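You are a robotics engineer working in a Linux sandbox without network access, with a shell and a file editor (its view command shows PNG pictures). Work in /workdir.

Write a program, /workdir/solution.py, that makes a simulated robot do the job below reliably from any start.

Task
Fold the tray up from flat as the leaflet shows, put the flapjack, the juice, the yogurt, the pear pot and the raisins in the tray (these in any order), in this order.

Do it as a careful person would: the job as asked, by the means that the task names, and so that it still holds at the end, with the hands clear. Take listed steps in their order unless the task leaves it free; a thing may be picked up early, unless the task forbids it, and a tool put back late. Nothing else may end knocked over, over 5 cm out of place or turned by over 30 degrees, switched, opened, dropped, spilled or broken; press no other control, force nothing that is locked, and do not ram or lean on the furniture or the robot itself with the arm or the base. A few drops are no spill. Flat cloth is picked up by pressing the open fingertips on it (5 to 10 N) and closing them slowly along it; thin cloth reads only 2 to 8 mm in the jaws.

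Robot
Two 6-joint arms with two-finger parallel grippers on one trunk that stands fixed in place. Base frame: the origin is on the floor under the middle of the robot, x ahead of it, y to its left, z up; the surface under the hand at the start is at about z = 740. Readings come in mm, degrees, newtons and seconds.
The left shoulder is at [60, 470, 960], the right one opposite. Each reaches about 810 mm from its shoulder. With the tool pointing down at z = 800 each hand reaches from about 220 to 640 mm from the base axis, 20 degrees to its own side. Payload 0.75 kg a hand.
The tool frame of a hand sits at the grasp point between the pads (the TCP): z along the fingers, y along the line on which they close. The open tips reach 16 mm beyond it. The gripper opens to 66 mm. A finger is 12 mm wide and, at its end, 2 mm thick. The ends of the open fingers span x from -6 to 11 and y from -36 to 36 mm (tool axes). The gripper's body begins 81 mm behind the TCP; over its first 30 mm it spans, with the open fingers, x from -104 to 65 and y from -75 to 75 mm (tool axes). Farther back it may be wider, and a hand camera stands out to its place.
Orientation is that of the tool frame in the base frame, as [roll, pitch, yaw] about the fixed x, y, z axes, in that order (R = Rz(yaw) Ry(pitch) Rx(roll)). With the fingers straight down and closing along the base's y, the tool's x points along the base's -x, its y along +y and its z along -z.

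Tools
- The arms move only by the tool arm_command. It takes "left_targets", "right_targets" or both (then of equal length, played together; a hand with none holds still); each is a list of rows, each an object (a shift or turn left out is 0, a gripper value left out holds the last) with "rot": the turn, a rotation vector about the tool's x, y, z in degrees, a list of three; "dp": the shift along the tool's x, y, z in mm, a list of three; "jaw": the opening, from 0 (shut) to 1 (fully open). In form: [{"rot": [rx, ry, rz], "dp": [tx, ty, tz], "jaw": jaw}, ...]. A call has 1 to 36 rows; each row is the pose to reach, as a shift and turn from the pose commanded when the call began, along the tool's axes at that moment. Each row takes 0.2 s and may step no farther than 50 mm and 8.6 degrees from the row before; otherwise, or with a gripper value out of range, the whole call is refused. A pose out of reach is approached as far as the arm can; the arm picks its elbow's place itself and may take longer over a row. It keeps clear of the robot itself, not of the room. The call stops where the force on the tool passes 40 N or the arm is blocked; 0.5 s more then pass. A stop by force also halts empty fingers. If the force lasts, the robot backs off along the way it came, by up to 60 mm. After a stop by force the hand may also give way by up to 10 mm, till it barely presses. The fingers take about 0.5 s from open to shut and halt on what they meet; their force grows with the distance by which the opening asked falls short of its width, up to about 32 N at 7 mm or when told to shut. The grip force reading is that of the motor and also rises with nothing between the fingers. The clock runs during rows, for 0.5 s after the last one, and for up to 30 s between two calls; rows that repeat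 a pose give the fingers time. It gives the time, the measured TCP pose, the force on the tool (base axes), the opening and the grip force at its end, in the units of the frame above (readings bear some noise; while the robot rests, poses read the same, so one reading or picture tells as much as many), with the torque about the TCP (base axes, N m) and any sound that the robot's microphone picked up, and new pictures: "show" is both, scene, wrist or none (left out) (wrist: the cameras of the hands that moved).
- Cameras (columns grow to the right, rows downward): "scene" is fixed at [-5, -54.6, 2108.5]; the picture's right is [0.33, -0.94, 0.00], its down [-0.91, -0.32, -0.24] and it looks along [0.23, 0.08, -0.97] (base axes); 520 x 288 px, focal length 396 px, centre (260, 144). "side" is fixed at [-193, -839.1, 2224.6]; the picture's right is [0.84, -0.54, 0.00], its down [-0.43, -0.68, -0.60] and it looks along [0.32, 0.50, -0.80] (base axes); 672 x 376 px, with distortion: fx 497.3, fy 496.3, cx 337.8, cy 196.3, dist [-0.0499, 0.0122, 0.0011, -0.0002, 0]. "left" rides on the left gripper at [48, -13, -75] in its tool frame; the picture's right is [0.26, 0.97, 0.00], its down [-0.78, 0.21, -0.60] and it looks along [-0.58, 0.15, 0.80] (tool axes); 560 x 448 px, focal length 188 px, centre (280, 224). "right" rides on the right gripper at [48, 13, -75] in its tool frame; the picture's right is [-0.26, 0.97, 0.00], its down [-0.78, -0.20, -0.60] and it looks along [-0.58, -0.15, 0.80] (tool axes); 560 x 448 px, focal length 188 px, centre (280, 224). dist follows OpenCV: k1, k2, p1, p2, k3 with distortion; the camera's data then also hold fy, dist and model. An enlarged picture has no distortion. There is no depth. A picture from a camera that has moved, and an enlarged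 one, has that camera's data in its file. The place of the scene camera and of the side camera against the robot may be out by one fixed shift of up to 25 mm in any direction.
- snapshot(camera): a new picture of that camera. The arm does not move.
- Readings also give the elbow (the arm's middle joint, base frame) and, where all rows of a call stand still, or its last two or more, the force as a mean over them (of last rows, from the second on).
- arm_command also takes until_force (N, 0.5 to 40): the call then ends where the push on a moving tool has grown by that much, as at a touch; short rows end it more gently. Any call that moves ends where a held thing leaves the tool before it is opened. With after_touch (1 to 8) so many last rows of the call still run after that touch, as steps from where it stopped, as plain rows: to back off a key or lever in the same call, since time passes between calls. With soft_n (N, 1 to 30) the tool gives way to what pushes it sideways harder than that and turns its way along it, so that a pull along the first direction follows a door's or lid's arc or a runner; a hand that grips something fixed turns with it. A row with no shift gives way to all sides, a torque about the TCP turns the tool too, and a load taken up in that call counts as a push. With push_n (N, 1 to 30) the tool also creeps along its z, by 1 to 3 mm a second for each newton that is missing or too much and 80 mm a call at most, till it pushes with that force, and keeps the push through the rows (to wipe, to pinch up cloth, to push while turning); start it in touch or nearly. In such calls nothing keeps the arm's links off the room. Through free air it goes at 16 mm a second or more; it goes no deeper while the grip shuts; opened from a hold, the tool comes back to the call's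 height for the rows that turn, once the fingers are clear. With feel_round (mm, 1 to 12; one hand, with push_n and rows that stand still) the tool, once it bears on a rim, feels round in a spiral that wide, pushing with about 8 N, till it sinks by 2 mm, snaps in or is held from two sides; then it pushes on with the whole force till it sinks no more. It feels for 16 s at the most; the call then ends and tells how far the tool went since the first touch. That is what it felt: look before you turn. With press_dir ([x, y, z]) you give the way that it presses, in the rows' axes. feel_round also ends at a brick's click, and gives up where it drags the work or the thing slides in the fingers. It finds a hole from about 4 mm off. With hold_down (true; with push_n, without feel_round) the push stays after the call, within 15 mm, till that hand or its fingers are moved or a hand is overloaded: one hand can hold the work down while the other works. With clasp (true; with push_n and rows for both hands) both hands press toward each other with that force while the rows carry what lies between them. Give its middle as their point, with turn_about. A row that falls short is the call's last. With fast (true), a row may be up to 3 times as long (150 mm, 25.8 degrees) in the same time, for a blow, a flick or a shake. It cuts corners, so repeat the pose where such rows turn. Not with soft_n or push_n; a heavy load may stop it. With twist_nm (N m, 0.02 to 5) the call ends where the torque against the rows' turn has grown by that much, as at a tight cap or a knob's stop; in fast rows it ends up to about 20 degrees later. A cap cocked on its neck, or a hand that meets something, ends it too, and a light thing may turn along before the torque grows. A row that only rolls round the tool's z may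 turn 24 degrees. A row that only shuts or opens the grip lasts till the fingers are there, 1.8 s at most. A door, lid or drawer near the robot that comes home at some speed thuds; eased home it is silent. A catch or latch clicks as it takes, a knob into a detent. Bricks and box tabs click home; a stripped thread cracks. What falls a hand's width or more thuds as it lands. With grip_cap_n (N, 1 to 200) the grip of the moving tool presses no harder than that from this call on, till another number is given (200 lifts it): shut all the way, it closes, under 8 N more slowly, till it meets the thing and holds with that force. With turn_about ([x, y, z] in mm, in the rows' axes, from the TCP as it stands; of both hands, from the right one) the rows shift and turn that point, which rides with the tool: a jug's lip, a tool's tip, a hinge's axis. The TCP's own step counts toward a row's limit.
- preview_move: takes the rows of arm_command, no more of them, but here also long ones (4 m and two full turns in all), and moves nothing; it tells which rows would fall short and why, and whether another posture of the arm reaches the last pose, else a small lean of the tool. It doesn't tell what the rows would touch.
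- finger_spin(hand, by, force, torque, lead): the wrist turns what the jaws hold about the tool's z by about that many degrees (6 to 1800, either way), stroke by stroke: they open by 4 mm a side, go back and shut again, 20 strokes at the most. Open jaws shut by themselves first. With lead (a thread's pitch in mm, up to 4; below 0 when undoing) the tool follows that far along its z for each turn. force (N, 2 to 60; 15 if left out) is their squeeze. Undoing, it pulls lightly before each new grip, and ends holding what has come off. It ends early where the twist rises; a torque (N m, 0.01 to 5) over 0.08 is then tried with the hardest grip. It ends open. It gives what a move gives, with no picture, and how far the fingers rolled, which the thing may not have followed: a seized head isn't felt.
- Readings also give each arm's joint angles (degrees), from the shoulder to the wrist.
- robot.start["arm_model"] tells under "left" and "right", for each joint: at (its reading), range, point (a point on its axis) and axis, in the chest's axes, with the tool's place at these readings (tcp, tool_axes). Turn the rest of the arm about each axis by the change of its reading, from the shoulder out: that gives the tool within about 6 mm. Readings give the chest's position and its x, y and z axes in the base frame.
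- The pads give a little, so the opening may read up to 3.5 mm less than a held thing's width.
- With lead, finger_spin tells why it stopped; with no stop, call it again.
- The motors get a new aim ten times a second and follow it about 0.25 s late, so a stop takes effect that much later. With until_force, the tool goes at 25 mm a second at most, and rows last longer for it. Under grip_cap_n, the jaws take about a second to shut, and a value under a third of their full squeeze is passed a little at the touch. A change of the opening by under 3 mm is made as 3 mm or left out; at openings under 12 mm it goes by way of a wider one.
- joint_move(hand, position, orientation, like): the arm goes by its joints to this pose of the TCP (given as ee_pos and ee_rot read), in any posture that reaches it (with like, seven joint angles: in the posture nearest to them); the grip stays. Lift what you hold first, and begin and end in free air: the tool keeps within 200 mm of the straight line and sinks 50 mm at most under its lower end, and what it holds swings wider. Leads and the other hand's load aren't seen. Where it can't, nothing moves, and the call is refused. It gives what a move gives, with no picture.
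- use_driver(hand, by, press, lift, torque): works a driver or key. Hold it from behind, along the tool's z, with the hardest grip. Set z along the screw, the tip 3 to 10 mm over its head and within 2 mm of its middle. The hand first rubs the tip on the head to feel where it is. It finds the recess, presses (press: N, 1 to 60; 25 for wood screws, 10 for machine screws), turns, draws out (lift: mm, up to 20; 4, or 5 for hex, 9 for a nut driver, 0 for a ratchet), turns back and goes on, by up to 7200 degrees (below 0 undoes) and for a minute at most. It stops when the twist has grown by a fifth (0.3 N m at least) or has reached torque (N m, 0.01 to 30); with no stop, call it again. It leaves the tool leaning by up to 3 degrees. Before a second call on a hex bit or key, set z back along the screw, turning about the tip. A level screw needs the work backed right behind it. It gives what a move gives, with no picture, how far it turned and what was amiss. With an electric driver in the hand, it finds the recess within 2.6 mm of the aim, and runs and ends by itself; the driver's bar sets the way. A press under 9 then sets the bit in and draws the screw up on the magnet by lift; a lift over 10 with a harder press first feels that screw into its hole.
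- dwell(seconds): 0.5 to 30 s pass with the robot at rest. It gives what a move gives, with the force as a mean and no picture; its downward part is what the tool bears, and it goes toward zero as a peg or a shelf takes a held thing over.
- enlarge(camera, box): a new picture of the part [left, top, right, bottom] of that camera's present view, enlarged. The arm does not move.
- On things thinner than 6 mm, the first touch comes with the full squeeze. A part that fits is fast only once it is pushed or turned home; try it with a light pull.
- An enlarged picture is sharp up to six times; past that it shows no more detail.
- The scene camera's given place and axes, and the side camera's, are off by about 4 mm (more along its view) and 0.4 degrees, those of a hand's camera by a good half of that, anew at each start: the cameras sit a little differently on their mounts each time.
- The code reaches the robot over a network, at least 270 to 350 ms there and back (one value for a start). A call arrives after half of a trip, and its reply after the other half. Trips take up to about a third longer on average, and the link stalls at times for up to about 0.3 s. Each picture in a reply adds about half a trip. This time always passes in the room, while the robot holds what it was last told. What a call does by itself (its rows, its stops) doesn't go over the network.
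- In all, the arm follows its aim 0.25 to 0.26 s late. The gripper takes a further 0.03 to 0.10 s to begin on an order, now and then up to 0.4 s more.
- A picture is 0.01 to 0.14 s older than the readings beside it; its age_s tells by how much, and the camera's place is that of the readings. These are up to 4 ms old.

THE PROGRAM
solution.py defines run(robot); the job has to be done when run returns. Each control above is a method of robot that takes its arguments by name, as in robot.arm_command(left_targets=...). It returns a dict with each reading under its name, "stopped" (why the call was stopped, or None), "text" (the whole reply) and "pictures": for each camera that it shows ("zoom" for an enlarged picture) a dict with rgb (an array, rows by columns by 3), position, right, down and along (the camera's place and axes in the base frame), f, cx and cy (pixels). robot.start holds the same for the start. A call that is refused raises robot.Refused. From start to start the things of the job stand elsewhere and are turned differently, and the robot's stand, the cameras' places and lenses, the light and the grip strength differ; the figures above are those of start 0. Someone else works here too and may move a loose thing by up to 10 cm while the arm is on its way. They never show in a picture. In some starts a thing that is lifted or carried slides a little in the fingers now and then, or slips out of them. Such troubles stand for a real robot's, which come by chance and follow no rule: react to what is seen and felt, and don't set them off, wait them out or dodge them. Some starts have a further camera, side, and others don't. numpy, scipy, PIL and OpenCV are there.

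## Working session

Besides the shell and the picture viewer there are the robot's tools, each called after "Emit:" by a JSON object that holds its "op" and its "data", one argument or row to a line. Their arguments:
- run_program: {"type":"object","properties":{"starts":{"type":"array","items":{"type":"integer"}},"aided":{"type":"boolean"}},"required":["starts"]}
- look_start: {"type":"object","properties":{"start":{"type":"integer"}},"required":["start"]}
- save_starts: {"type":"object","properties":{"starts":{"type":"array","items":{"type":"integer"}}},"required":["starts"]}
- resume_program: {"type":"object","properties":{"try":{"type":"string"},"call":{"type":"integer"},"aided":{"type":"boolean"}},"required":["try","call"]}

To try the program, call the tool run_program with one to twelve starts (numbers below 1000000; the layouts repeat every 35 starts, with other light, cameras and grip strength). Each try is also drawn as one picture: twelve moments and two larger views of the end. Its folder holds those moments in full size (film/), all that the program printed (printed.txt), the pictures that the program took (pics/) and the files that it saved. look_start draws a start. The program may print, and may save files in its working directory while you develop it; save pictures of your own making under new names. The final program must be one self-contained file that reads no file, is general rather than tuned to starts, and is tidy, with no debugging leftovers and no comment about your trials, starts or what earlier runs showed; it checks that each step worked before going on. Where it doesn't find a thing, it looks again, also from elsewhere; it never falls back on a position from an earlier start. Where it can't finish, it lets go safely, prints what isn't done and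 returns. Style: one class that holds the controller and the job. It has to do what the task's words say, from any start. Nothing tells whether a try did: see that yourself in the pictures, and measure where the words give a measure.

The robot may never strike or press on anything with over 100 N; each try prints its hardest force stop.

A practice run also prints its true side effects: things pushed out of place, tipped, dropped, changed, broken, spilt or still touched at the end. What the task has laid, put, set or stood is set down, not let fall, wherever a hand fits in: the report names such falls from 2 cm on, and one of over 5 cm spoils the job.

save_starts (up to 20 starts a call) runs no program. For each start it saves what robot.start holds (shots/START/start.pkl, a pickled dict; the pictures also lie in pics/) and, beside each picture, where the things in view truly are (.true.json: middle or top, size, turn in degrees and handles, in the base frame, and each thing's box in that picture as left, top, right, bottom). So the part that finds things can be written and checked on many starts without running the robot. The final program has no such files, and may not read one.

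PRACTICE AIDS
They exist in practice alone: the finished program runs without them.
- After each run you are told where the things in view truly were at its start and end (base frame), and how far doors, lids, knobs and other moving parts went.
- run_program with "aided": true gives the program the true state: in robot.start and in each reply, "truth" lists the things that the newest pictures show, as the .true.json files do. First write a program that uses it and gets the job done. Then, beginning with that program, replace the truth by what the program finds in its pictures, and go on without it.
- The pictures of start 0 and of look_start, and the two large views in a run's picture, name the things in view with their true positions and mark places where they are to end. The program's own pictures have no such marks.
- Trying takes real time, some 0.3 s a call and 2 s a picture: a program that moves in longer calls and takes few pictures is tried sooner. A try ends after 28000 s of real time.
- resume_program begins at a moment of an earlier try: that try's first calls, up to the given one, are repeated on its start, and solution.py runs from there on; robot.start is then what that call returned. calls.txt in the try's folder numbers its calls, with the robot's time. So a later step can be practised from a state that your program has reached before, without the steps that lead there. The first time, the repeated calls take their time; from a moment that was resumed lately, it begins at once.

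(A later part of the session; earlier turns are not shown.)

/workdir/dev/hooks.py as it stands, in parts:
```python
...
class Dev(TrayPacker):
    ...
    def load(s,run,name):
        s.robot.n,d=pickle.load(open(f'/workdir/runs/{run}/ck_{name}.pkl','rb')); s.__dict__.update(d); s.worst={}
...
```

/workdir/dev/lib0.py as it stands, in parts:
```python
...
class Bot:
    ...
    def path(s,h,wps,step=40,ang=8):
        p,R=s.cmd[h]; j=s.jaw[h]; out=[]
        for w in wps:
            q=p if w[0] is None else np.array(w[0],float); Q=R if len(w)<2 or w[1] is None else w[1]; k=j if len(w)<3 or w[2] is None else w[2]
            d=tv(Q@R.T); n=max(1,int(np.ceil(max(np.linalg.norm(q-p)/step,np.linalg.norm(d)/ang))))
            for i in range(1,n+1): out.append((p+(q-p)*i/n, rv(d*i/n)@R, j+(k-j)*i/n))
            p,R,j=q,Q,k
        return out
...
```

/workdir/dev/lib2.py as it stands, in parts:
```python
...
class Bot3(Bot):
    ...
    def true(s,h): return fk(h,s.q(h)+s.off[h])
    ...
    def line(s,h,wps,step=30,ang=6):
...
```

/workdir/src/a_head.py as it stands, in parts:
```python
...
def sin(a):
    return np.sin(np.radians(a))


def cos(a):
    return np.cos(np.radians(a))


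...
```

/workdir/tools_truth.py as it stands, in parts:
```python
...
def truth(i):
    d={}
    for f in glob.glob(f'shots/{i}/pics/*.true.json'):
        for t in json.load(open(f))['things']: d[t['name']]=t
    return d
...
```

```bash
cd /workdir && cat src/e_fold.py dev/hooks.py mk.sh
```

```text
    # ---------------------------------------------------------------- folding the tray

    def spot(self, hand, x, y, z):
        """A point of the tray frame, with x counted toward the hand's own end."""
        return self.tray.centre + self.way(hand, x, y, z)

    def way(self, hand, x, y, z):
        return about_z(self.tray.yaw) @ [SIDE[hand] * x, y, z]

    def stance(self, hand, lean_x=0.0, lean_y=0.0, camera=0.0):
        """The tool leaning toward the hand's own end and toward Y, its camera at that bearing."""
        return axes(-self.way(hand, tan(lean_x), tan(lean_y), 1), self.way(hand, cos(camera), sin(camera), 0))

    def hold_down(self, hand, x, y):
        """Presses the tray's floor on the table, the hand leaning away from the other end."""
        R = self.stance(hand, 25, 0, 180)
        self.steer(hand)
        self.jump(hand, self.spot(hand, x + 35, y, 170), R)
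        self.move(hand, goal(self.spot(hand, x, y, 60), R, 24), goal(self.spot(hand, x, y, 14)), free=True)
        self.move(hand, goal(self.spot(hand, x, y, 5)), goal(push=-19 * UP), step=3)

    def let_go(self, hand):
        self.move(hand, goal(push=np.zeros(3)), goal(self.aimed(hand) + 60 * UP),
                  goal(self.aimed(hand) + self.way(hand, 120, 0, 190)))
        self.stand_by(hand)

    def stand_by(self, hand):
        """Brings the hand to its place above its end of the tray, from where its camera sees it."""
        self.steer(hand)
        self.jump(hand, self.spot(hand, 210, 0, 170), self.stance(hand, 10))

    def peel(self, hand, pivot, edge, y, rise, tool_rise):
        """Lifts a flat panel by the friction of one pad on its edge, far enough to leave it raised."""
        out, R = self.way(hand, 1, 0, 0), self.stance(hand, 3.5, 0, -90)
        self.steer(hand, R, out)
        self.move(hand, goal(self.spot(hand, edge + 8, y, 100), R, OPENING), goal(self.spot(hand, edge + 8, y, 14)), free=True)
        self.move(hand, goal(self.spot(hand, edge + 8, y, 6)), free=True)
        self.move(hand, goal(self.spot(hand, edge + 6, y, -2)), goal(self.spot(hand, edge, y, -2)), goal(push=-4 * out), step=3)
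        self.note("peel in", hand)
        axis, hinge = np.cross(out, UP), self.spot(hand, pivot, y, 1.4)
        arc = [goal(hinge + turn(a * axis) @ ((edge - pivot) * out - 1.5 * UP), turn(a * tool_rise / rise * axis) @ R,
                    push=-4 * turn(a * axis) @ out) for a in np.linspace(0, rise, 13)[1:]]
        self.move(hand, *arc)
        self.note("peel up", hand)
        self.move(hand, goal(push=np.zeros(3)), goal(self.aimed(hand) + 20 * out + 15 * UP), goal(self.aimed(hand) + 20 * out + 60 * UP))

    def start_wall(self, hand, s):
        """Pinches the raised ear across its edges and turns it, and the wall with it, about the wall's crease."""
        R = self.stance(hand, camera=-2.5 * s)
        self.steer(hand)
        self.move(hand, goal(self.spot(hand, 150, 101.5 * s, 70), R, OPENING), goal(self.spot(hand, 150, 101.5 * s, 30)), free=True)
        self.move(hand, goal(self.spot(hand, 150, 101.5 * s, 4.5)), goal(jaw=0), goal(), goal(), step=6)
        self.note("pinch", hand)
        hinge, grip = self.spot(hand, 150, 76.5 * s, 1.4), self.aimed(hand)
        axis = np.cross(self.way(hand, 0, s, 0), UP)
        arc = [goal(hinge + turn(a * axis) @ (grip - hinge), turn(a * axis) @ R) for a in np.linspace(0, 50, 16)]
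        self.move(hand, *arc[1:])
        self.note("turned", hand)
        self.move(hand, goal(jaw=56), goal(), *arc[14:5:-1], goal(arc[6][0] + 70 * UP))

    def raise_wall(self, hand, s, start):
        """Pushes the wall upright, straightens its ear, which would block it, and folds it well over."""
        def behind(a):
            r, below = (53.3, 12) if a < 80 else (41, 0)
            y, z = 76.5 + r * cos(a) + 1.5 * sin(a), 1.4 + r * sin(a) - 1.5 * cos(a)
            return goal(self.spot(hand, 92, s * (y - below / 6), max(z - below, 5)),
                        push=self.way(hand, 0, -s * sin(a), min(cos(a), 0)) * np.interp(a, [90, 130], [0, 3]))
        R = self.stance(hand, 18, 8 * s)
        self.steer(hand, R, self.way(hand, 0, s, 0))
        outside = 76.5 + 53.3 * cos(start) + 13
        self.move(hand, goal(self.spot(hand, 92, s * outside, 85), R, OPENING),
                  goal(self.spot(hand, 92, s * outside, max(53.3 * sin(start) - 14, 6))), free=True)
        self.note("behind", hand)
        self.move(hand, *map(behind, np.arange(start, 88, 8)), behind(88), step=15)
        self.note("upright", hand)
        fork = [goal(self.spot(hand, 95, s * np.interp(a, [0, 60], [80, 84]), 41), self.stance(hand, 12, 0, s * a)) for a in (20, 60, 100)]
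        self.move(hand, *fork)
        self.note("fork", hand)
        self.move(hand, *fork[1::-1], goal(behind(88)[0], self.stance(hand, 18, 12 * s)))
        self.move(hand, *map(behind, np.linspace(96, 148, 8)), step=15)
        self.note("over", hand)
        self.wait(10)
        self.move(hand, *map(behind, np.linspace(140, 60, 9)), goal(self.spot(hand, 110, s * 110, 110)), step=15)

    def fold_ear(self, hand, s):
        """Sweeps the ear of a standing wall far enough round that it stays across the tray."""
        def beside(a):
            return goal(self.spot(hand, 110 + 52 * cos(a), s * (82 - 52 * sin(a)), 32))
        self.steer(hand)
        self.move(hand, goal(beside(-38)[0] + 70 * UP, self.stance(hand, 20), 0), beside(-38), free=True)
        self.move(hand, *map(beside, np.linspace(-25, 130, 14)))
        self.note("ear over", hand)
        self.wait(2)
        self.move(hand, *map(beside, np.linspace(120, 55, 6)), goal(beside(55)[0] + 70 * UP))

    def raise_end(self, hand):
        """Curls the end flap up with one fingertip, gets under its outer wall and pushes that upright."""
        def around(pivot, r, a):
            return goal(self.spot(hand, pivot + r * cos(a), 0, 1.4 + r * sin(a)))
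        R = self.stance(hand, 27, 0, -90)
        self.steer(hand, R, self.way(hand, 1, 0, 0))
        self.move(hand, goal(self.spot(hand, 238, 0, 70), R, OPENING), goal(self.spot(hand, 238, 0, 12)), free=True)
        self.move(hand, goal(self.spot(hand, 234, 0, 5)), goal(self.spot(hand, 220, 0, 5)), step=8)
        self.note("under", hand)
        self.move(hand, *(around(170, r, a) for r, a in zip(np.linspace(48, 36, 10), np.linspace(12, 100, 10))))
        self.note("curled", hand)
        self.move(hand, around(170, 30, 60), around(170, 18, 25), step=10)
        self.note("low", hand)
        self.move(hand, *(around(113.2, r, a) for r, a in ((66, 5), (58, 9), (50, 15), (44, 24))), step=8)
        self.note("under2", hand)
        self.move(hand, *(around(115, 41, a) for a in np.linspace(32, 96, 9)))
        self.note("end up", hand)
        self.wait(5)
        self.move(hand, *(around(115, 41, a) for a in np.linspace(85, 35, 6)), goal(self.spot(hand, 200, 0, 45)),
                  goal(self.spot(hand, 215, 0, 140)))

    def roll_end(self, hand):
        """Rolls the inner wall over the ears with one finger, then pinches it shut and bears down on it."""
        def finger(x, z, lean, opening=OPENING):
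            R = self.stance(hand, lean, 0, -90)
            return goal(self.spot(hand, x + opening / 2 * cos(lean), 0, z - opening / 2 * sin(lean)), R, opening)
        self.steer(hand)
        self.move(hand, finger(205, 125, 50), finger(195, 72, 50), free=True)
        self.move(hand, finger(160, 72, 50), finger(135, 80, 50), finger(110, 85, 50), step=15)
        self.move(hand, finger(90, 84, 50), finger(75, 76, 50), finger(72, 66, 41), finger(70, 54, 29),
                  finger(72, 42, 17), finger(77, 31, 7), finger(80, 18, 0, 60), finger(82, 8, 0, 55), step=7, angle=4)
        self.note("low", hand)
        self.squeeze(hand, goal(self.spot(hand, 109.8, 0, 8), jaw=0), goal(), goal())
        self.note("pinched", hand)
        self.move(hand, goal(self.tip(hand), push=-24 * UP), goal(), goal(), goal(push=-3 * UP))
        self.note("down", hand)
        self.move(hand, goal(jaw=40), goal(), goal(push=np.zeros(3)), goal(self.spot(hand, 108, 0, 80)))
        self.note("off", hand)

    def press_top(self, hand):
        """Presses on the rolled wall so that its tabs go right down into their slots."""
        self.steer(hand)
        self.move(hand, goal(self.spot(hand, 109, 0, 85), self.stance(hand), OPENING), goal(self.spot(hand, 109, 0, 68)), free=True)
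        self.move(hand, goal(self.spot(hand, 109, 0, 57)), goal(push=-20 * UP), *[goal()] * 6, step=3)
        self.note("pressed", hand)
        self.move(hand, goal(push=np.zeros(3)), goal(self.spot(hand, 109, 0, 100)))

    def squeeze(self, hand, *way):
        """A move with closing jaws. The robot breaks it off when card yields, so it is taken up again."""
        for _ in range(4):
            try:
                return self.move(hand, *way, step=7, angle=4)
            except Setback:
                if "left the tool" not in (self.reply["stopped"] or ""):
                    raise
                self.move(OTHER[hand], goal(push=-19 * UP))


# ======================================================================= development hooks
import pickle, os, sys
from scipy.spatial import cKDTree
np.set_printoptions(precision=1, suppress=True, linewidth=200)
CAL={31:{'right':[0.52,0.87,-1.27,-2.19,1.68,2.36],'left':[0.27,0.54,-1.13,-1.75,1.87,-1.23]},
     4:{'right':[-1.99,-0.6,0.45,4.73,0.25,2.78],'left':[1.58,-0.89,1.71,-1.86,-3.89,-4.34]}}
def _box(lo,hi,d=9):
    g=np.stack(np.meshgrid(*[np.linspace(a,b,max(2,int((b-a)/d)+1)) for a,b in zip(lo,hi)]),-1).reshape(-1,3)
    return g[np.any((g==lo)|(g==hi),1)]
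def _cloud(hand,jaw):
    P=[_box((-20,-76,-100),(20,76,-75)),_box((-25,-30,-200),(25,30,-100)),_box((-104,-22,-150),(-60,22,-105)),_box((-60,-12,-140),(-25,12,-115)),
       _box((40,0,-100),(65,26,-72))*[1,SIDE[hand],1]]
    for z in np.linspace(16,-75,12):
        w=min(5.5+(16-z)*.32,22); t=min(2+(16-z)*.44,30)
        P+=[np.array([[2.5+a*w,s*(jaw/2+b*t),z] for a in(-1,0,1) for b in(0,1) for s in(1,-1)])]
    return np.vstack(P)
def _body(hand,p,R,jaw):
    q=inverse(hand,p,R); s=SIDE[hand]; A=about_z(s*q[0])@about_y(q[1]); e=np.array([60,-470*s,960.])+A@[59.6,0,300]; w=p-200*R[:,2]
    ring=np.array([[cos(a),sin(a),0] for a in range(0,360,45)])*27@(A@about_y(q[2])).T
    return np.vstack([p+_cloud(hand,jaw)@R.T]+[e+(w-e)*u+ring for u in np.linspace(0,1.05,25)])
def short(n): return ''.join(w[0] for w in n.replace('tray ','').split())
class Counter:
    def __init__(s,r,n): s.r=r; s.n=n; s.log=[]; s.start=r.start; s.Refused=r.Refused
    def __getattr__(s,k):
        def f(**kw):
            s.n+=1; rep=getattr(s.r,k)(**kw)
            if k in('snapshot','enlarge'): s.log.append((s.n,k,kw,rep))
            for ln in rep.get('text','').split('\n'):
                if any(w in ln for w in('out of reach','stopped','sound','heard','click')): print('   !!',s.n,ln[:220])
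            return rep
        return f
class Dev(TrayPacker):
    quiet=False
    def setup(s): 
        if hasattr(TrayPacker,'setup'): super().setup()
        s.heard=''; s.known={}; s.worst={}
    def note_view(s,view,seen,quality,pairs): print('view',view.camera,view.joints,seen,round(quality,2),len(pairs.share),pairs.sought)
    def cheat_cal(s,st):
        for h in SIDE: s.arms[h].offsets=np.array(CAL[st][h]); s.resync(h)
    def truth(s,*cams):
        out={}
        for c in cams: out.update({t['name']:t for t in s.robot.snapshot(camera=c).get('truth',[])})
        s.known.update(out); return out
    def cheat_tray(s,*cams):
        t=s.truth(*cams) if cams else {t['name']:t for t in s.robot.start['truth']}
        if 'tray' not in t: t=s.truth('side','scene')
        t=t['tray']; s.flip=abs(wrap(t['yaw']+90))>90
        s.tray=SimpleNamespace(centre=np.array([*t['centre'][:2],TABLE]),yaw=wrap(t['yaw']+90,180)-90)
    def note(s,tag,hand):
        if s.quiet: return
        t=s.truth(hand); A=about_z(s.tray.yaw).T; m=np.array([SIDE[hand],1,1])
        tr=t.get('tray')
        print(f'{s.robot.n:3d} {tag:9s}',hand[0],'tip',m*(A@(s.tip(hand)-s.tray.centre)),'err',m*(A@(s.tip(hand)-s.aimed(hand))),'F',m*(A@s.reply[hand+'_ft_force']),'w',s.reply[hand+'_grip_width'],
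              ' '.join(f"{short(n)}={v['now']:.0f}" for n,v in sorted(t.items()) if abs(v.get('now',0))>1),(tr['centre'],tr['yaw'],tr['tilt']) if tr else '')
    def lead(s,hand,rows,free):
        o=OTHER[hand]; tree=cKDTree(_body(o,*s.arms[o].aim,s.arms[o].jaw)); who=sys._getframe(2).f_code.co_name
        f=sys._getframe(1)
        while f.f_code.co_name in('move','move_together','<dictcomp>'): f=f.f_back
        who=f.f_code.co_name
        for p,R,j,_ in rows:
            q=inverse(hand,p,R)
            if q is None: continue
            B=_body(hand,p,R,j); d=tree.query(B)[0].min(); far=B[np.linalg.norm(B-p-R@TIPS,axis=1)>60]
            plate=np.min(np.hypot(np.maximum(B[:,0]-170,0),np.maximum(B[:,2]-833,0)))
            v=np.array([d,far[:,2].min()-TABLE,plate,np.min(np.minimum(q-RANGE[:,0],RANGE[:,1]-q)),q[4],606-np.linalg.norm(p-200*R[:,2]-[60,-470*SIDE[hand],960])])
            if os.environ.get('FAKE'): s.__dict__.setdefault('swept',[]).append(B)
            k=(who,hand); s.worst[k]=np.minimum(s.worst.get(k,v),v)
        return super().lead(hand,rows,free)
    def report(s):
        print('clearances: hands table plate joint q5 reach')
        for k,v in s.worst.items(): print('  ',k,np.round(v))
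        np.save('/tmp/swept.npy',np.vstack(s.swept))
    def save(s,name):
        d={k:v for k,v in s.__dict__.items() if k not in('robot','reply')}; d['reply']={k:v for k,v in s.reply.items() if k!='pictures'}
        pickle.dump((s.robot.n,d),open(f'ck_{name}.pkl','wb')); print('== checkpoint',name,'call',s.robot.n)
    def load(s,run,name):
        s.robot.n,d=pickle.load(open(f'/workdir/runs/{run}/ck_{name}.pkl','rb')); s.__dict__.update(d); s.worst={}
    def view(s,*cams,half=260):
        for c in cams:
            pic=s.robot.start['pictures'].get(c) or s.robot.snapshot(camera=c)['pictures'][c]; d=s.tray.centre+30*UP-pic['position']; z=d@pic['along']
            u,v=pic['cx']+pic['f']*(d@pic['right'])/z,pic['cy']+pic['f']*(d@pic['down'])/z; k=half*pic['f']/z; H,W=pic['rgb'].shape[:2]
            s.robot.enlarge(camera=c,box=[int(max(0,u-k*W/H)),int(max(0,v-k)),int(min(W,u+k*W/H)),int(min(H,v+k))])
def run(robot):
    job=Dev(Counter(robot,0))
    try: exp(job)
    except Setback as e: print('SETBACK',e)
    finally:
        if os.environ.get('FAKE'): job.report()
        else: pickle.dump((robot.start,job.robot.log),open('log.pkl','wb'))
#!/bin/bash
cd /workdir
if [ "$1" = final ]; then cat src/*.py > solution.py; else cat src/*.py dev/hooks.py dev/$1.py > solution.py; fi
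python3 -c "import ast;ast.parse(open('solution.py').read())"
```

```bash
cd /workdir && cat dev/g1.py dev/f5.py dev/fake.py dev/mont.py dev/cview.py tools_truth.py; ls runs/045_start31 runs/045_start31/pics; cat runs/045_start31/printed.txt | head -50; cat shots/31/*.true.json 2>/dev/null | head -60; ls shots/31 shots/31/*
```

```text
import time
def exp(j):
    T={t['name']:t for t in j.robot.start['truth']}
    for h in SIDE: j.rest(h)
    t0=time.process_time(); j.calibrate(); print('cpu',time.process_time()-t0,'t',j.reply['t'])
    T.update(j.truth('scene','side'))
    print('tray',j.tray,T['tray']); j.save('cal')
    for h in SIDE:
        for y in (200,400,600):
            j.look_at(h,np.array([430,-y*SIDE[h],TABLE]),380)
        for n in FOODS:
            if n in T and (T[n]['centre'][1]<0)==(h=='right'):
                c=np.array(T[n]['centre'])
                for k in range(2):
                    v=j.look_at(h,c,240,k); u=project(v,c); print(n,j.robot.n,u)
                    if k: j.robot.enlarge(camera=h,box=[int(max(0,u[0]-70)),int(max(0,u[1]-56)),int(u[0]+70),int(u[1]+56)])
        j.rest(h)
def exp(j):
    j.cheat_cal(31); j.cheat_tray(); h='right'
    j.stand_by(h)
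    for s in (1,-1):
        j.hold_down('left',5,-20*s)
        j.peel(h,110,182.5,97*s,45,30); j.start_wall(h,s); j.raise_wall(h,s,20); j.stand_by(h)
        if s==1: j.let_go('left')
    for s in (1,-1): j.fold_ear(h,s)
    j.stand_by(h); j.let_go('left'); j.hold_down('right',30,0); h='left'
    for s in (1,-1): j.fold_ear(h,s)
    j.peel(h,169.7,224.5,0,65,18); j.raise_end(h); j.roll_end(h); j.press_top(h)
    j.stand_by(h); j.let_go('right'); j.hold_down('left',30,0); h='right'
    j.peel(h,169.7,224.5,0,65,18); j.raise_end(h); j.roll_end(h); j.press_top(h)
import os,sys; os.environ['FAKE']='1'
import numpy as np, pickle
sys.path.insert(0,'/workdir'); os.chdir('/tmp')
import solution as S
from scipy.spatial.transform import Rotation
class Fake:
    class Refused(Exception): pass
    def __init__(s):
        s.start=pickle.load(open('/workdir/shots/31/start.pkl','rb')); s.st=dict(s.start); s.st['text']=''
        s.T=[dict(name='tray',centre=[float(os.environ.get('X',395)),float(os.environ.get('Y',-45)),741],yaw=float(os.environ.get('A',-90)),tilt=0)]; s.start['truth']=s.T; s.t=0
    def put(s,h,p,R): s.st[h+'_ee_pos']=list(p); s.st[h+'_ee_rot']=list(Rotation.from_matrix(R).as_euler('xyz',degrees=True))
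    def joint_move(s,hand,position,orientation,like): s.put(hand,position,Rotation.from_euler('xyz',orientation,degrees=True).as_matrix()); s.cmd=getattr(s,'cmd',{}); s.cmd[hand]=(np.array(position),Rotation.from_euler('xyz',orientation,degrees=True).as_matrix()); s.t+=3; return dict(s.st)
    def arm_command(s,**kw):
        for h in('left','right'):
            if h+'_targets' in kw:
                r=kw[h+'_targets'][-1]; p,R=s.cmd[h]; s.cmd[h]=(p+R@r['dp'],R@S.turn(r['rot'])); s.put(h,*s.cmd[h]); n=len(kw[h+'_targets'])
        s.t+=.2*n+.9; return dict(s.st)
    def dwell(s,seconds): s.t+=seconds; return dict(s.st)
    def snapshot(s,camera): return dict(truth=s.T,pictures=s.start['pictures'],text='')
    def enlarge(s,**k): return {}
S.Dev.quiet=True; f=Fake(); S.run(f); print('time',f.t)
import sys,glob
from PIL import Image, ImageDraw
def mont(fs,out,cols=2,w=780):
    ims=[]
    for f in fs:
        m=Image.open(f).convert('RGB'); m=m.resize((w,int(m.height*w/m.width)),Image.LANCZOS)
        ImageDraw.Draw(m).text((4,4),f.split('/')[-1],fill=(255,255,0)); ims.append(m)
    rows=[ims[i:i+cols] for i in range(0,len(ims),cols)]
    W=Image.new('RGB',(w*cols,sum(max(m.height for m in r) for r in rows))); y=0
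    for r in rows:
        for i,m in enumerate(r): W.paste(m,(i*w,y))
        y+=max(m.height for m in r)
    W.save(out)
if __name__=='__main__':
    cols=int(sys.argv[1]); w=int(sys.argv[2]); mont(sys.argv[3:],'/workdir/v/m.png',cols,w)
import sys; sys.path.insert(0,'/workdir')
exec(open('/workdir/src/a_head.py').read()+open('/workdir/src/b_shapes.py').read())
COL={'table':(0,70,0),'tray':(150,110,60),'white':(255,255,255),'flapjack':(0,100,255),'pear pot':(0,255,0),'raisins':(180,0,255),'yogurt':(255,60,120),'juice':(255,160,0)}
def paint(m):
    o=np.zeros(m['table'].shape+(3,),np.uint8)
    for k,c in COL.items(): o[m[k]>.5]=c
    return o
if __name__=='__main__':
    T=[]
    for f in sys.argv[1:]:
        rgb=cv2.imread(f)[...,::-1]; m,t=colours(rgb,TABLE_CHROMA); im=np.hstack([rgb,paint(m)]); im=cv2.resize(im,(800,int(im.shape[0]*800/im.shape[1])),interpolation=cv2.INTER_AREA)
        T.append(np.vstack([im,np.zeros((320-im.shape[0],800,3),np.uint8)]))
    if len(T)%2: T.append(T[0]*0)
    cv2.imwrite('/workdir/v/m.png',np.vstack([np.hstack(T[i:i+2]) for i in range(0,len(T),2)])[...,::-1])
import json,glob,numpy as np,pickle
def truth(i):
    d={}
    for f in glob.glob(f'shots/{i}/pics/*.true.json'):
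        for t in json.load(open(f))['things']: d[t['name']]=t
    return d
if __name__=='__main__':
  for i in range(35):
    d=truth(i); s=pickle.load(open(f'shots/{i}/start.pkl','rb'))
    t=d['tray']
    print(i,'tray',t['centre'],t['size'],t['yaw'],'|',' '.join(f"{n[:4]}({d[n]['centre'][0]:.0f},{d[n]['centre'][1]:.0f},{d[n]['yaw']:.0f})" if n in d else n+'?' for n in ['flapjack','juice','yogurt','pear pot','raisins']), list(s['pictures']), np.round(s['pictures']['scene']['position']), s['pictures']['scene']['f'])
  print(sorted({n for i in range(35) for n in truth(i)}))
  for n in ['flapjack','juice','yogurt','pear pot','raisins','tray inside']:
    print(n,{tuple(truth(i)[n]['size']) for i in range(35) if n in truth(i)})
runs/045_start31:
calls.txt
ck_cal.pkl
film
film.png
log.pkl
pics
printed.txt
solution.py

runs/045_start31/pics:
000_left.json
000_left.png
000_right.json
000_right.png
000_scene.json
000_scene.png
000_side.json
000_side.png
003_scene.json
003_scene.png
005_right.json
005_right.png
008_right.json
008_right.png
010_right.json
010_right.png
013_right.json
013_right.png
015_right.json
015_right.png
018_right.json
018_right.png
020_right.json
020_right.png
023_right.json
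023_right.png
027_left.json
027_left.png
029_left.json
029_left.png
032_left.json
032_left.png
034_left.json
034_left.png
037_left.json
037_left.png
039_left.json
039_left.png
042_left.json
042_left.png
044_left.json
044_left.png
047_scene.json
047_scene.png
048_side.json
048_side.png
050_right.json
050_right.png
052_right.json
052_right.png
055_right.json
055_right.png
057_right.json
057_right.png
060_right.json
060_right.png
061_zoom.json
061_zoom.png
063_right.json
063_right.png
066_right.json
066_right.png
067_zoom.json
067_zoom.png
069_right.json
069_right.png
072_right.json
072_right.png
073_zoom.json
073_zoom.png
077_left.json
077_left.png
079_left.json
079_left.png
081_left.json
081_left.png
084_left.json
084_left.png
086_left.json
086_left.png
087_zoom.json
087_zoom.png
090_left.json
090_left.png
092_left.json
092_left.png
093_zoom.json
093_zoom.png
view right [  55.8    6.8  116.6  -12.    28.4 -142.4] [396. -40. -92.] 0.93 207 215
view right [  52.1   44.    46.1   -0.3   91.  -128.2] [391. -35. -89.] 0.84 167 177
view right [ 13.7  11.3 117.7  55.5  56.2   1.3] [411. -30. -92.] 0.93 191 201
view right [ 61.5  21.7  73.9 -13.2  78.2  63.5] [381. -40. -89.] 0.94 166 172
view right [ 69.5  58.6  27.6 -27.9 105.9  91.9] [376. -40. -89.] 0.97 205 210
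view right [ 57.   -3.3 118.6  -9.9  38.  148.9] [391. -50. -92.] 0.93 126 134
view right [ 27.6  53.2  26.2  29.6 108.5 157.5] [391. -30. -86.] 0.99 148 150
view right [ 15.4  12.3 112.8  53.5  57.5 164.1] [411. -10. -92.] 0.85 119 139
view left [  28.5   17.2  103.5   53.9   50.1 -161.8] [406. -90. -86.] 0.68 114 164
view left [  51.6   41.2   53.4    9.6   74.7 -159.1] [391. -80. -89.] 0.89 163 176
view left [ 62.3  24.3  92.2 -14.4  38.  -76.3] [396. -80. -89.] 0.94 177 187
view left [ 63.7  57.9  21.8 -13.3  94.6   0.6] [391. -70. -89.] 0.96 155 162
view left [ 28.2  16.8 109.7  57.4  47.8  12.3] [411. -65. -86.] 0.93 183 193
view left [ 66.4   3.  125.5 -56.6  18.5  16.1] [391. -85. -89.] 0.97 118 118
view left [ 73.4  39.6  63.8 -30.5  71.1  81.7] [381. -70. -89.] 0.92 182 193
view left [ 41.2  21.8  83.9  25.9  59.  154.4] [396. -70. -89.] 0.95 154 162
calibration [0.83, 0.57, -0.59, -2.22, 1.42, 2.7, -3.6, -1.7, 1.95, -0.23, 0.21, 0.0, 0.66, 0.25, -0.38, -1.71, 1.39, -1.02, -1.14, -2.29, 0.41, 0.01, -0.08, 0.01, 391.87, -56.12, -91.04] [0.2 0.5 1.3]
cpu 2.452269745 t 62.1
tray namespace(folds={}, centre=array([391.9, -56.1, 740. ]), yaw=np.float64(-91.03908787728605)) {'name': 'tray', 'centre': [396.0, -55.0, 741.0], 'size': [226.0, 153.0, 3.0], 'yaw': -91.0, 'tilt': 0, 'foot_top_z': [740.0, 743.0]}
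== checkpoint cal call 39
flapjack 47 [289.6 119.8]
flapjack 49 [283.  118.1]
pear pot 52 [282.4 119.8]
pear pot 54 [292.9 123.9]
yogurt 57 [289.8 123.4]
yogurt 59 [283.7 117.9]
raisins 69 [272.5 121.4]
raisins 71 [276.3 121. ]
juice 74 [274.7 117.5]
juice 76 [271.4 127.4]
shots/31/start.pkl

shots/31:
pics
start.pkl

shots/31/pics:
000_left.json
000_left.png
000_left.true.json
000_right.json
000_right.png
000_right.true.json
000_scene.json
000_scene.png
000_scene.true.json
000_side.json
000_side.png
000_side.true.json
```

```bash
cd /workdir && python3 dev/mont.py 3 520 runs/045_start31/pics/*zoom.png runs/045_start31/pics/052_right.png && cp v/m.png v/m1.png && python3 dev/mont.py 3 520 runs/045_start27/pics/*zoom.png runs/045_start11/pics/*zoom.png
```

```text
(no output)
```

View /workdir/v/m1.png

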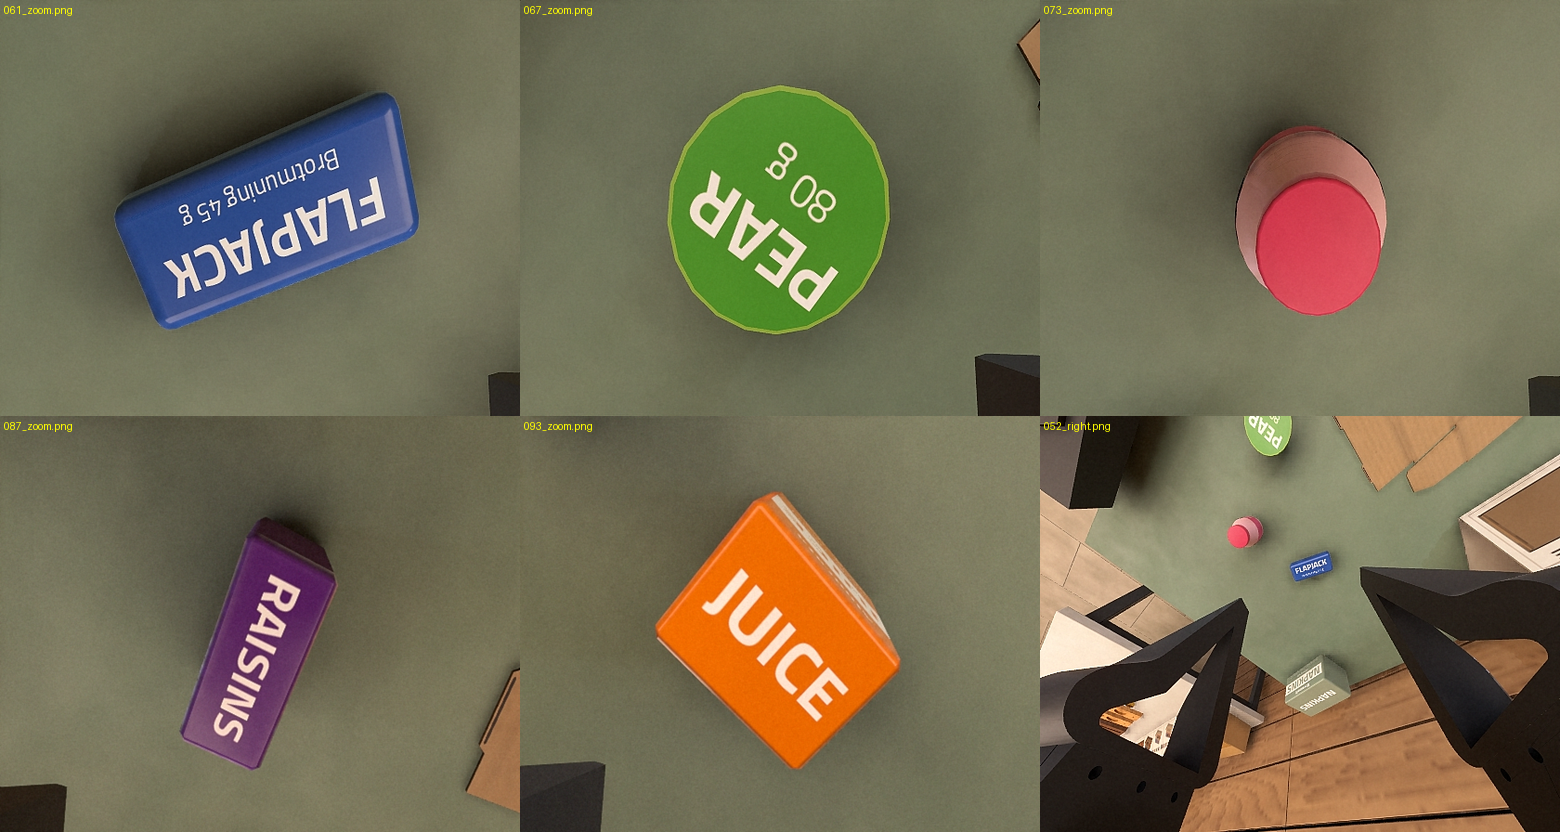

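View /workdir/v/m.png

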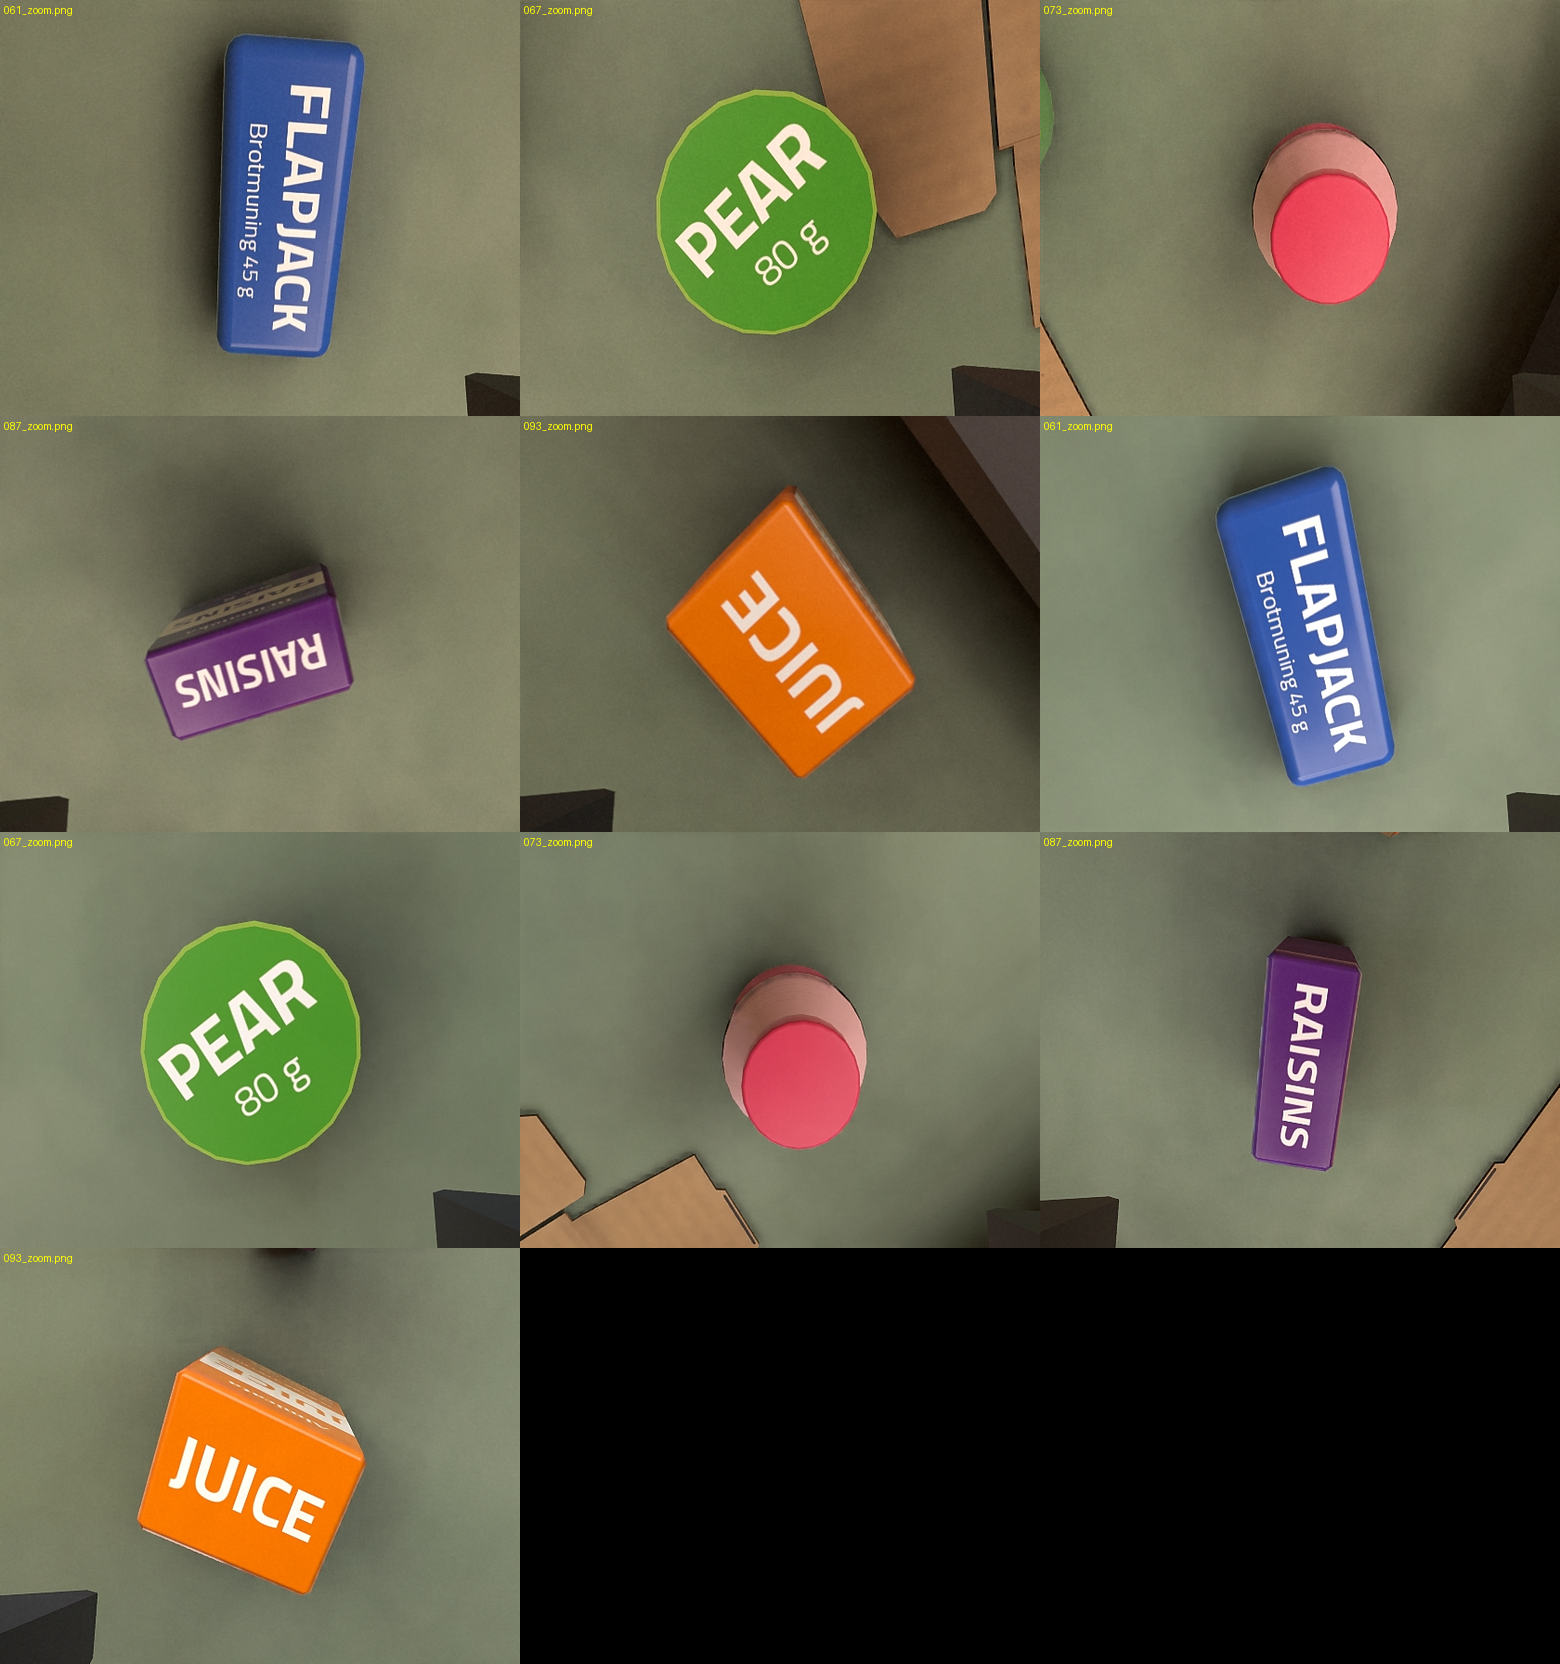

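```bash
cd /workdir && cat > dev/crop.py <<'EOF'
import sys,pickle,numpy as np,cv2
sys.path.insert(0,'/workdir')
T=[]
for run in ('045_start31','045_start27','045_start11'):
    st,log=pickle.load(open(f'/workdir/runs/{run}/log.pkl','rb'))
    for n,k,kw,rep in log:
        if k!='snapshot' or kw['camera'] not in('left','right'): continue
        pic=rep['pictures'][kw['camera']]
        for t in rep.get('truth',[]):
            if t['name'] in sys.argv[1:]:
                d=np.array(t['centre'])-pic['position']; z=d@pic['along']
                if z<50: continue
                u,v=pic['cx']+pic['f']*(d@pic['right'])/z,pic['cy']+pic['f']*(d@pic['down'])/z
                el=np.degrees(np.arcsin(-d[2]/np.linalg.norm(d)))
                if 45<u<515 and 45<v<330: T.append((el,np.linalg.norm(d),t['name'],run,n,pic['rgb'][int(v)-45:int(v)+45,int(u)-45:int(u)+45]))
T.sort(key=lambda a:a[0]+a[1]*.05)
ims=[]
for el,d,nm,run,n,c in T[:24]:
    c=cv2.resize(c,(270,270),interpolation=cv2.INTER_CUBIC).copy(); cv2.putText(c,f'{run[-2:]}:{n} el{el:.0f} d{d:.0f}',(2,14),0,.5,(255,255,0)); ims.append(c)
while len(ims)%6: ims.append(ims[0]*0)
cv2.imwrite('/workdir/v/m.png',np.vstack([np.hstack(ims[i:i+6]) for i in range(0,len(ims),6)])[...,::-1])
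EOF
python3 dev/crop.py yogurt "pear pot"; python3 -c "
import json;d=json.load(open('shots/31/pics/000_side.true.json'))
for t in d['things']: print(t)"
```

```text
{'name': 'tray', 'centre': [396.0, -55.0, 741.0], 'size': [226.0, 153.0, 3.0], 'yaw': -91.0, 'tilt': 0, 'foot_top_z': [740.0, 743.0], 'box': [285, 189, 366, 253]}
{'name': 'flapjack', 'centre': [475.0, -439.0, 751.0], 'size': [80.0, 36.0, 22.0], 'yaw': 65.0, 'tilt': 0, 'foot_top_z': [740.0, 762.0], 'box': [312, 134, 332, 150]}
{'name': 'tray inside', 'top': [400.0, -55.0, 743.0], 'size': [182.0, 126.0], 'yaw': -91.0}
{'name': 'juice', 'centre': [430.0, 334.0, 792.0], 'size': [48.0, 38.0, 105.0], 'yaw': 59.0, 'tilt': 0, 'foot_top_z': [740.0, 845.0], 'box': [244, 302, 289, 375]}
{'name': 'yogurt', 'centre': [352.0, -473.0, 783.0], 'size': [42.0, 42.0, 86.0], 'yaw': -104.0, 'tilt': 0, 'foot_top_z': [740.0, 826.0], 'box': [356, 116, 370, 145]}
{'name': 'pear pot', 'centre': [301.0, -353.0, 764.0], 'size': [56.0, 56.0, 48.0], 'yaw': -169.0, 'tilt': 0, 'foot_top_z': [740.0, 788.0], 'box': [367, 143, 387, 165]}
{'name': 'raisins', 'centre': [366.0, 260.0, 776.0], 'size': [52.0, 24.0, 72.0], 'yaw': 171.0, 'tilt': 0, 'foot_top_z': [740.0, 812.0], 'box': [300, 291, 333, 335]}
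{'name': 'tray left outer wall', 'centre': [399.0, 85.0, 741.0], 'moves': 'turns', 'axis': [1.0, -0.02, 0.0], 'pivot': [398.0, 58.0, 741.0], 'now': 0.0, 'shut_open': [90.0, 0.0], 'box': [278, 246, 355, 271]}
{'name': 'tray right inner wall', 'centre': [392.0, -254.0, 741.0], 'handles': [[392.0, -273.0, 741.0]], 'moves': 'turns', 'axis': [-1.0, 0.02, 0.0], 'pivot': [392.0, -228.0, 741.0], 'now': 0.0, 'shut_open': [90.0, 0.0], 'box': [314, 169, 368, 182]}
{'name': 'tray left front ear', 'centre': [297.0, 91.0, 741.0], 'handles': [[302.0, 121.0, 741.0]], 'moves': 'turns', 'axis': [1.0, -0.02, 0.0], 'pivot': [294.0, 57.0, 741.0], 'now': 0.0, 'shut_open': [90.0, 0.0], 'box': [353, 252, 379, 278]}
{'name': 'tray left wall top', 'centre': [399.0, 115.0, 741.0], 'moves': 'turns', 'axis': [1.0, -0.02, 0.0], 'pivot': [399.0, 111.0, 741.0], 'now': 0.0, 'shut_open': [90.0, 0.0], 'box': [280, 262, 351, 272]}
{'name': 'tray right wall top', 'centre': [392.0, -225.0, 741.0], 'moves': 'turns', 'axis': [-1.0, 0.02, 0.0], 'pivot': [393.0, -222.0, 741.0], 'now': 0.0, 'shut_open': [90.0, 0.0], 'box': [314, 178, 367, 184]}
{'name': 'tray front wall', 'centre': [293.0, -53.0, 741.0], 'moves': 'turns', 'axis': [0.02, 1.0, 0.0], 'pivot': [319.0, -54.0, 741.0], 'now': 0.0, 'shut_open': [90.0, 0.0], 'box': [355, 195, 386, 255]}
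{'name': 'tray left inner wall', 'centre': [400.0, 144.0, 741.0], 'handles': [[400.0, 162.0, 741.0]], 'moves': 'turns', 'axis': [1.0, -0.02, 0.0], 'pivot': [399.0, 118.0, 741.0], 'now': 0.0, 'shut_open': [90.0, 0.0], 'box': [274, 264, 350, 291]}
{'name': 'tray right outer wall', 'centre': [393.0, -195.0, 741.0], 'moves': 'turns', 'axis': [-1.0, 0.02, 0.0], 'pivot': [394.0, -169.0, 741.0], 'now': 0.0, 'shut_open': [90.0, 0.0], 'box': [308, 179, 368, 195]}
{'name': 'tray right front ear', 'centre': [291.0, -198.0, 741.0], 'handles': [[295.0, -228.0, 741.0]], 'moves': 'turns', 'axis': [-1.0, 0.02, 0.0], 'pivot': [290.0, -163.0, 741.0], 'now': 0.0, 'shut_open': [90.0, 0.0], 'box': [367, 181, 385, 197]}
```

View /workdir/v/m.png

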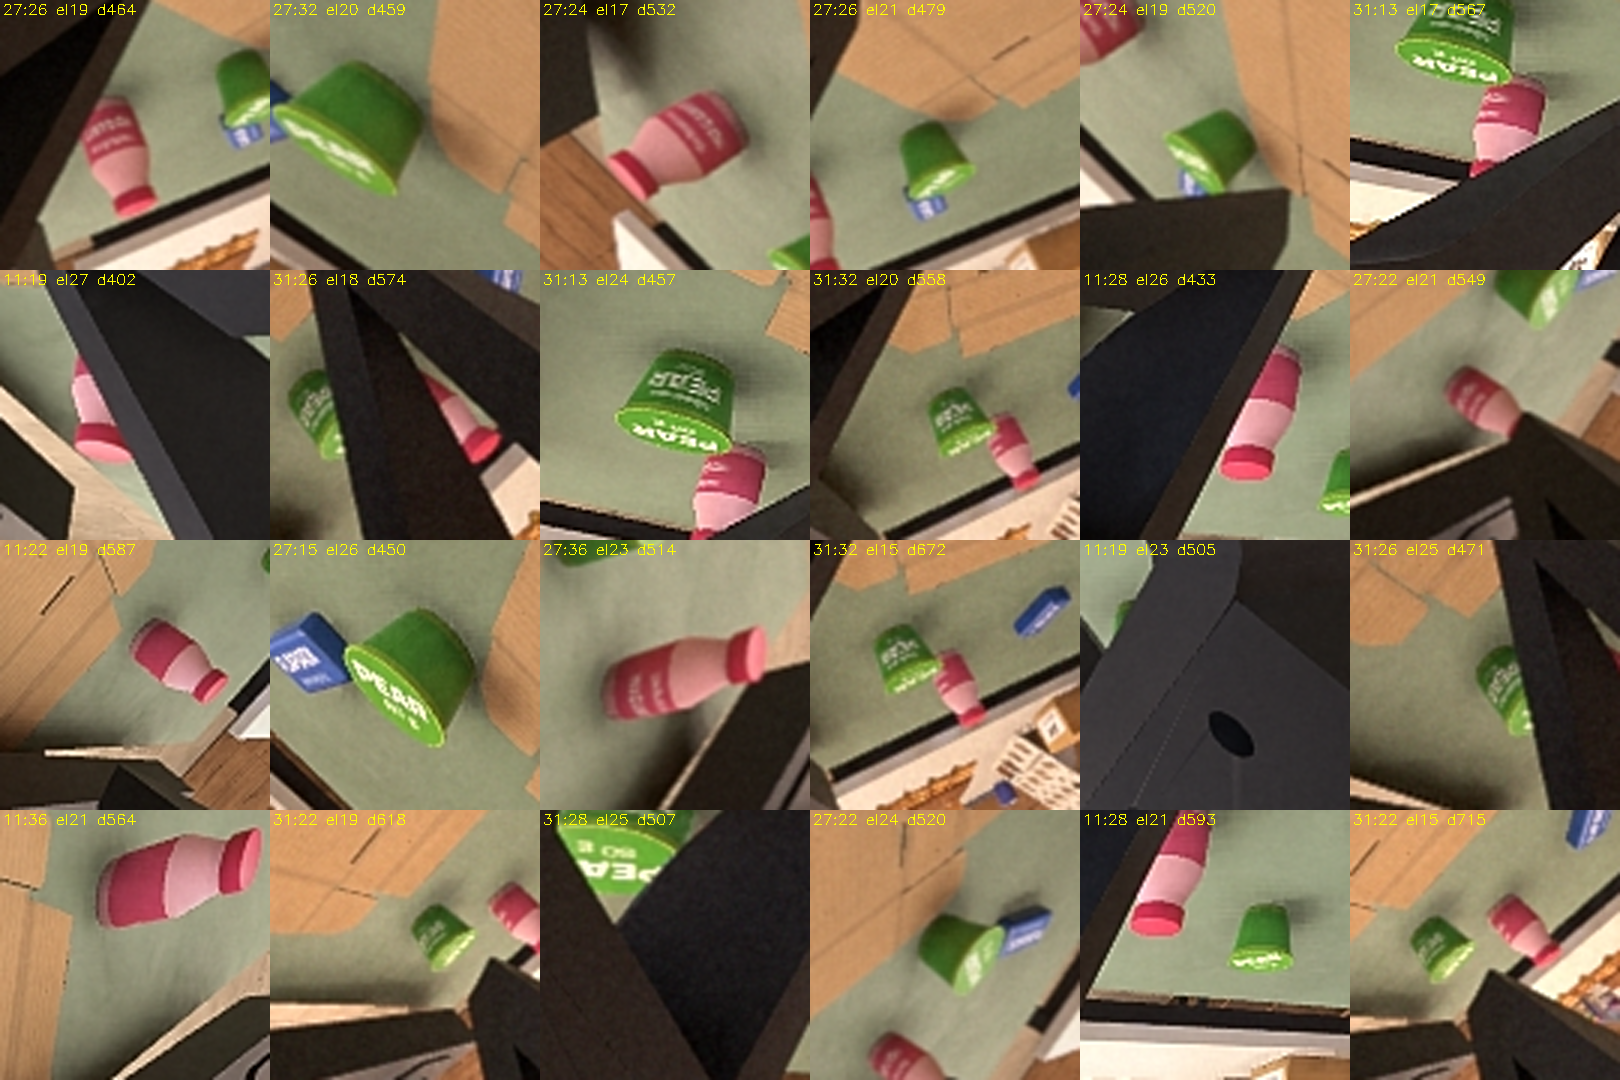

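```bash
cd /workdir && cat > /tmp/lay.py <<'EOF'
import sys; sys.path.insert(0,'/workdir')
from tools_truth import *
import cv2
def rect(c,s,yaw):
    a=np.radians(yaw); R=np.array([[np.cos(a),-np.sin(a)],[np.sin(a),np.cos(a)]])
    return np.array([[1,1],[1,-1],[-1,-1],[-1,1]])*np.array(s[:2])/2@R.T+c[:2]
T=[]
for i in range(35):
    d=truth(i); im=np.full((170,320,3),255,np.uint8)
    P=lambda p:np.int32(np.c_[160-np.array(p)[:,1]/4.6,195-np.array(p)[:,0]/4.6]*16)
    cv2.polylines(im,[P(rect(np.array([395,-45]),[530,430],90))],1,(200,200,200),1,shift=4); cv2.polylines(im,[P(rect(np.array([422,-45]),[770,215],90))],1,(200,200,200),1,shift=4)
    cv2.line(im,(0,int(195-170/4.6)),(320,int(195-170/4.6)),(0,0,0))
    for n,t in d.items():
        if 'size' not in t or 'centre' not in t: continue
        s=t['size'] if n!='tray' else [455,260]
        col={'tray':(60,110,150),'flapjack':(255,80,0),'juice':(0,140,255),'yogurt':(140,60,255),'pear pot':(0,180,0),'raisins':(160,0,130)}.get(n,(90,90,90))
        cv2.fillPoly(im,[P(rect(np.array(t['centre']),s,t['yaw']))],col,shift=4,lineType=16)
    cv2.putText(im,str(i),(2,14),0,.5,(0,0,255)); cv2.rectangle(im,(0,0),(319,169),(0,0,0)); T.append(im)
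    if i in(11,31): print([ (n,t) for n,t in d.items() if 'tray' not in n and n not in('flapjack','juice','yogurt','pear pot','raisins')])
cv2.imwrite('v/m.png',np.vstack([np.hstack(T[i:i+5]) for i in range(0,35,5)]))
EOF
python3 /tmp/lay.py; cat dev/sweep.py
```

```text
[('leaflet', {'name': 'leaflet', 'centre': [662.0, -19.0, 873.0], 'size': [420.0, 193.0, 265.0], 'yaw': -97.0, 'tilt': 0, 'foot_top_z': [740.0, 1005.0], 'box': [109, 214, 341, 391]})]
[]
import numpy as np,sys
sys.path.insert(0,'/workdir')
P=np.load('/tmp/swept.npy'); xs=np.arange(180,720,30); ys=np.arange(570,-661,-30)
print('   y\\x',*[f'{x:4d}' for x in xs])
for y in ys:
    row=[]
    for x in xs:
        m=(np.abs(P[:,0]-x)<=15)&(np.abs(P[:,1]-y)<=15)
        z=P[m,2].min()-740 if m.any() else 999
        row.append(f'{z:4.0f}' if z<150 else '   .')
    print(f'{y:6d}',*row)
```

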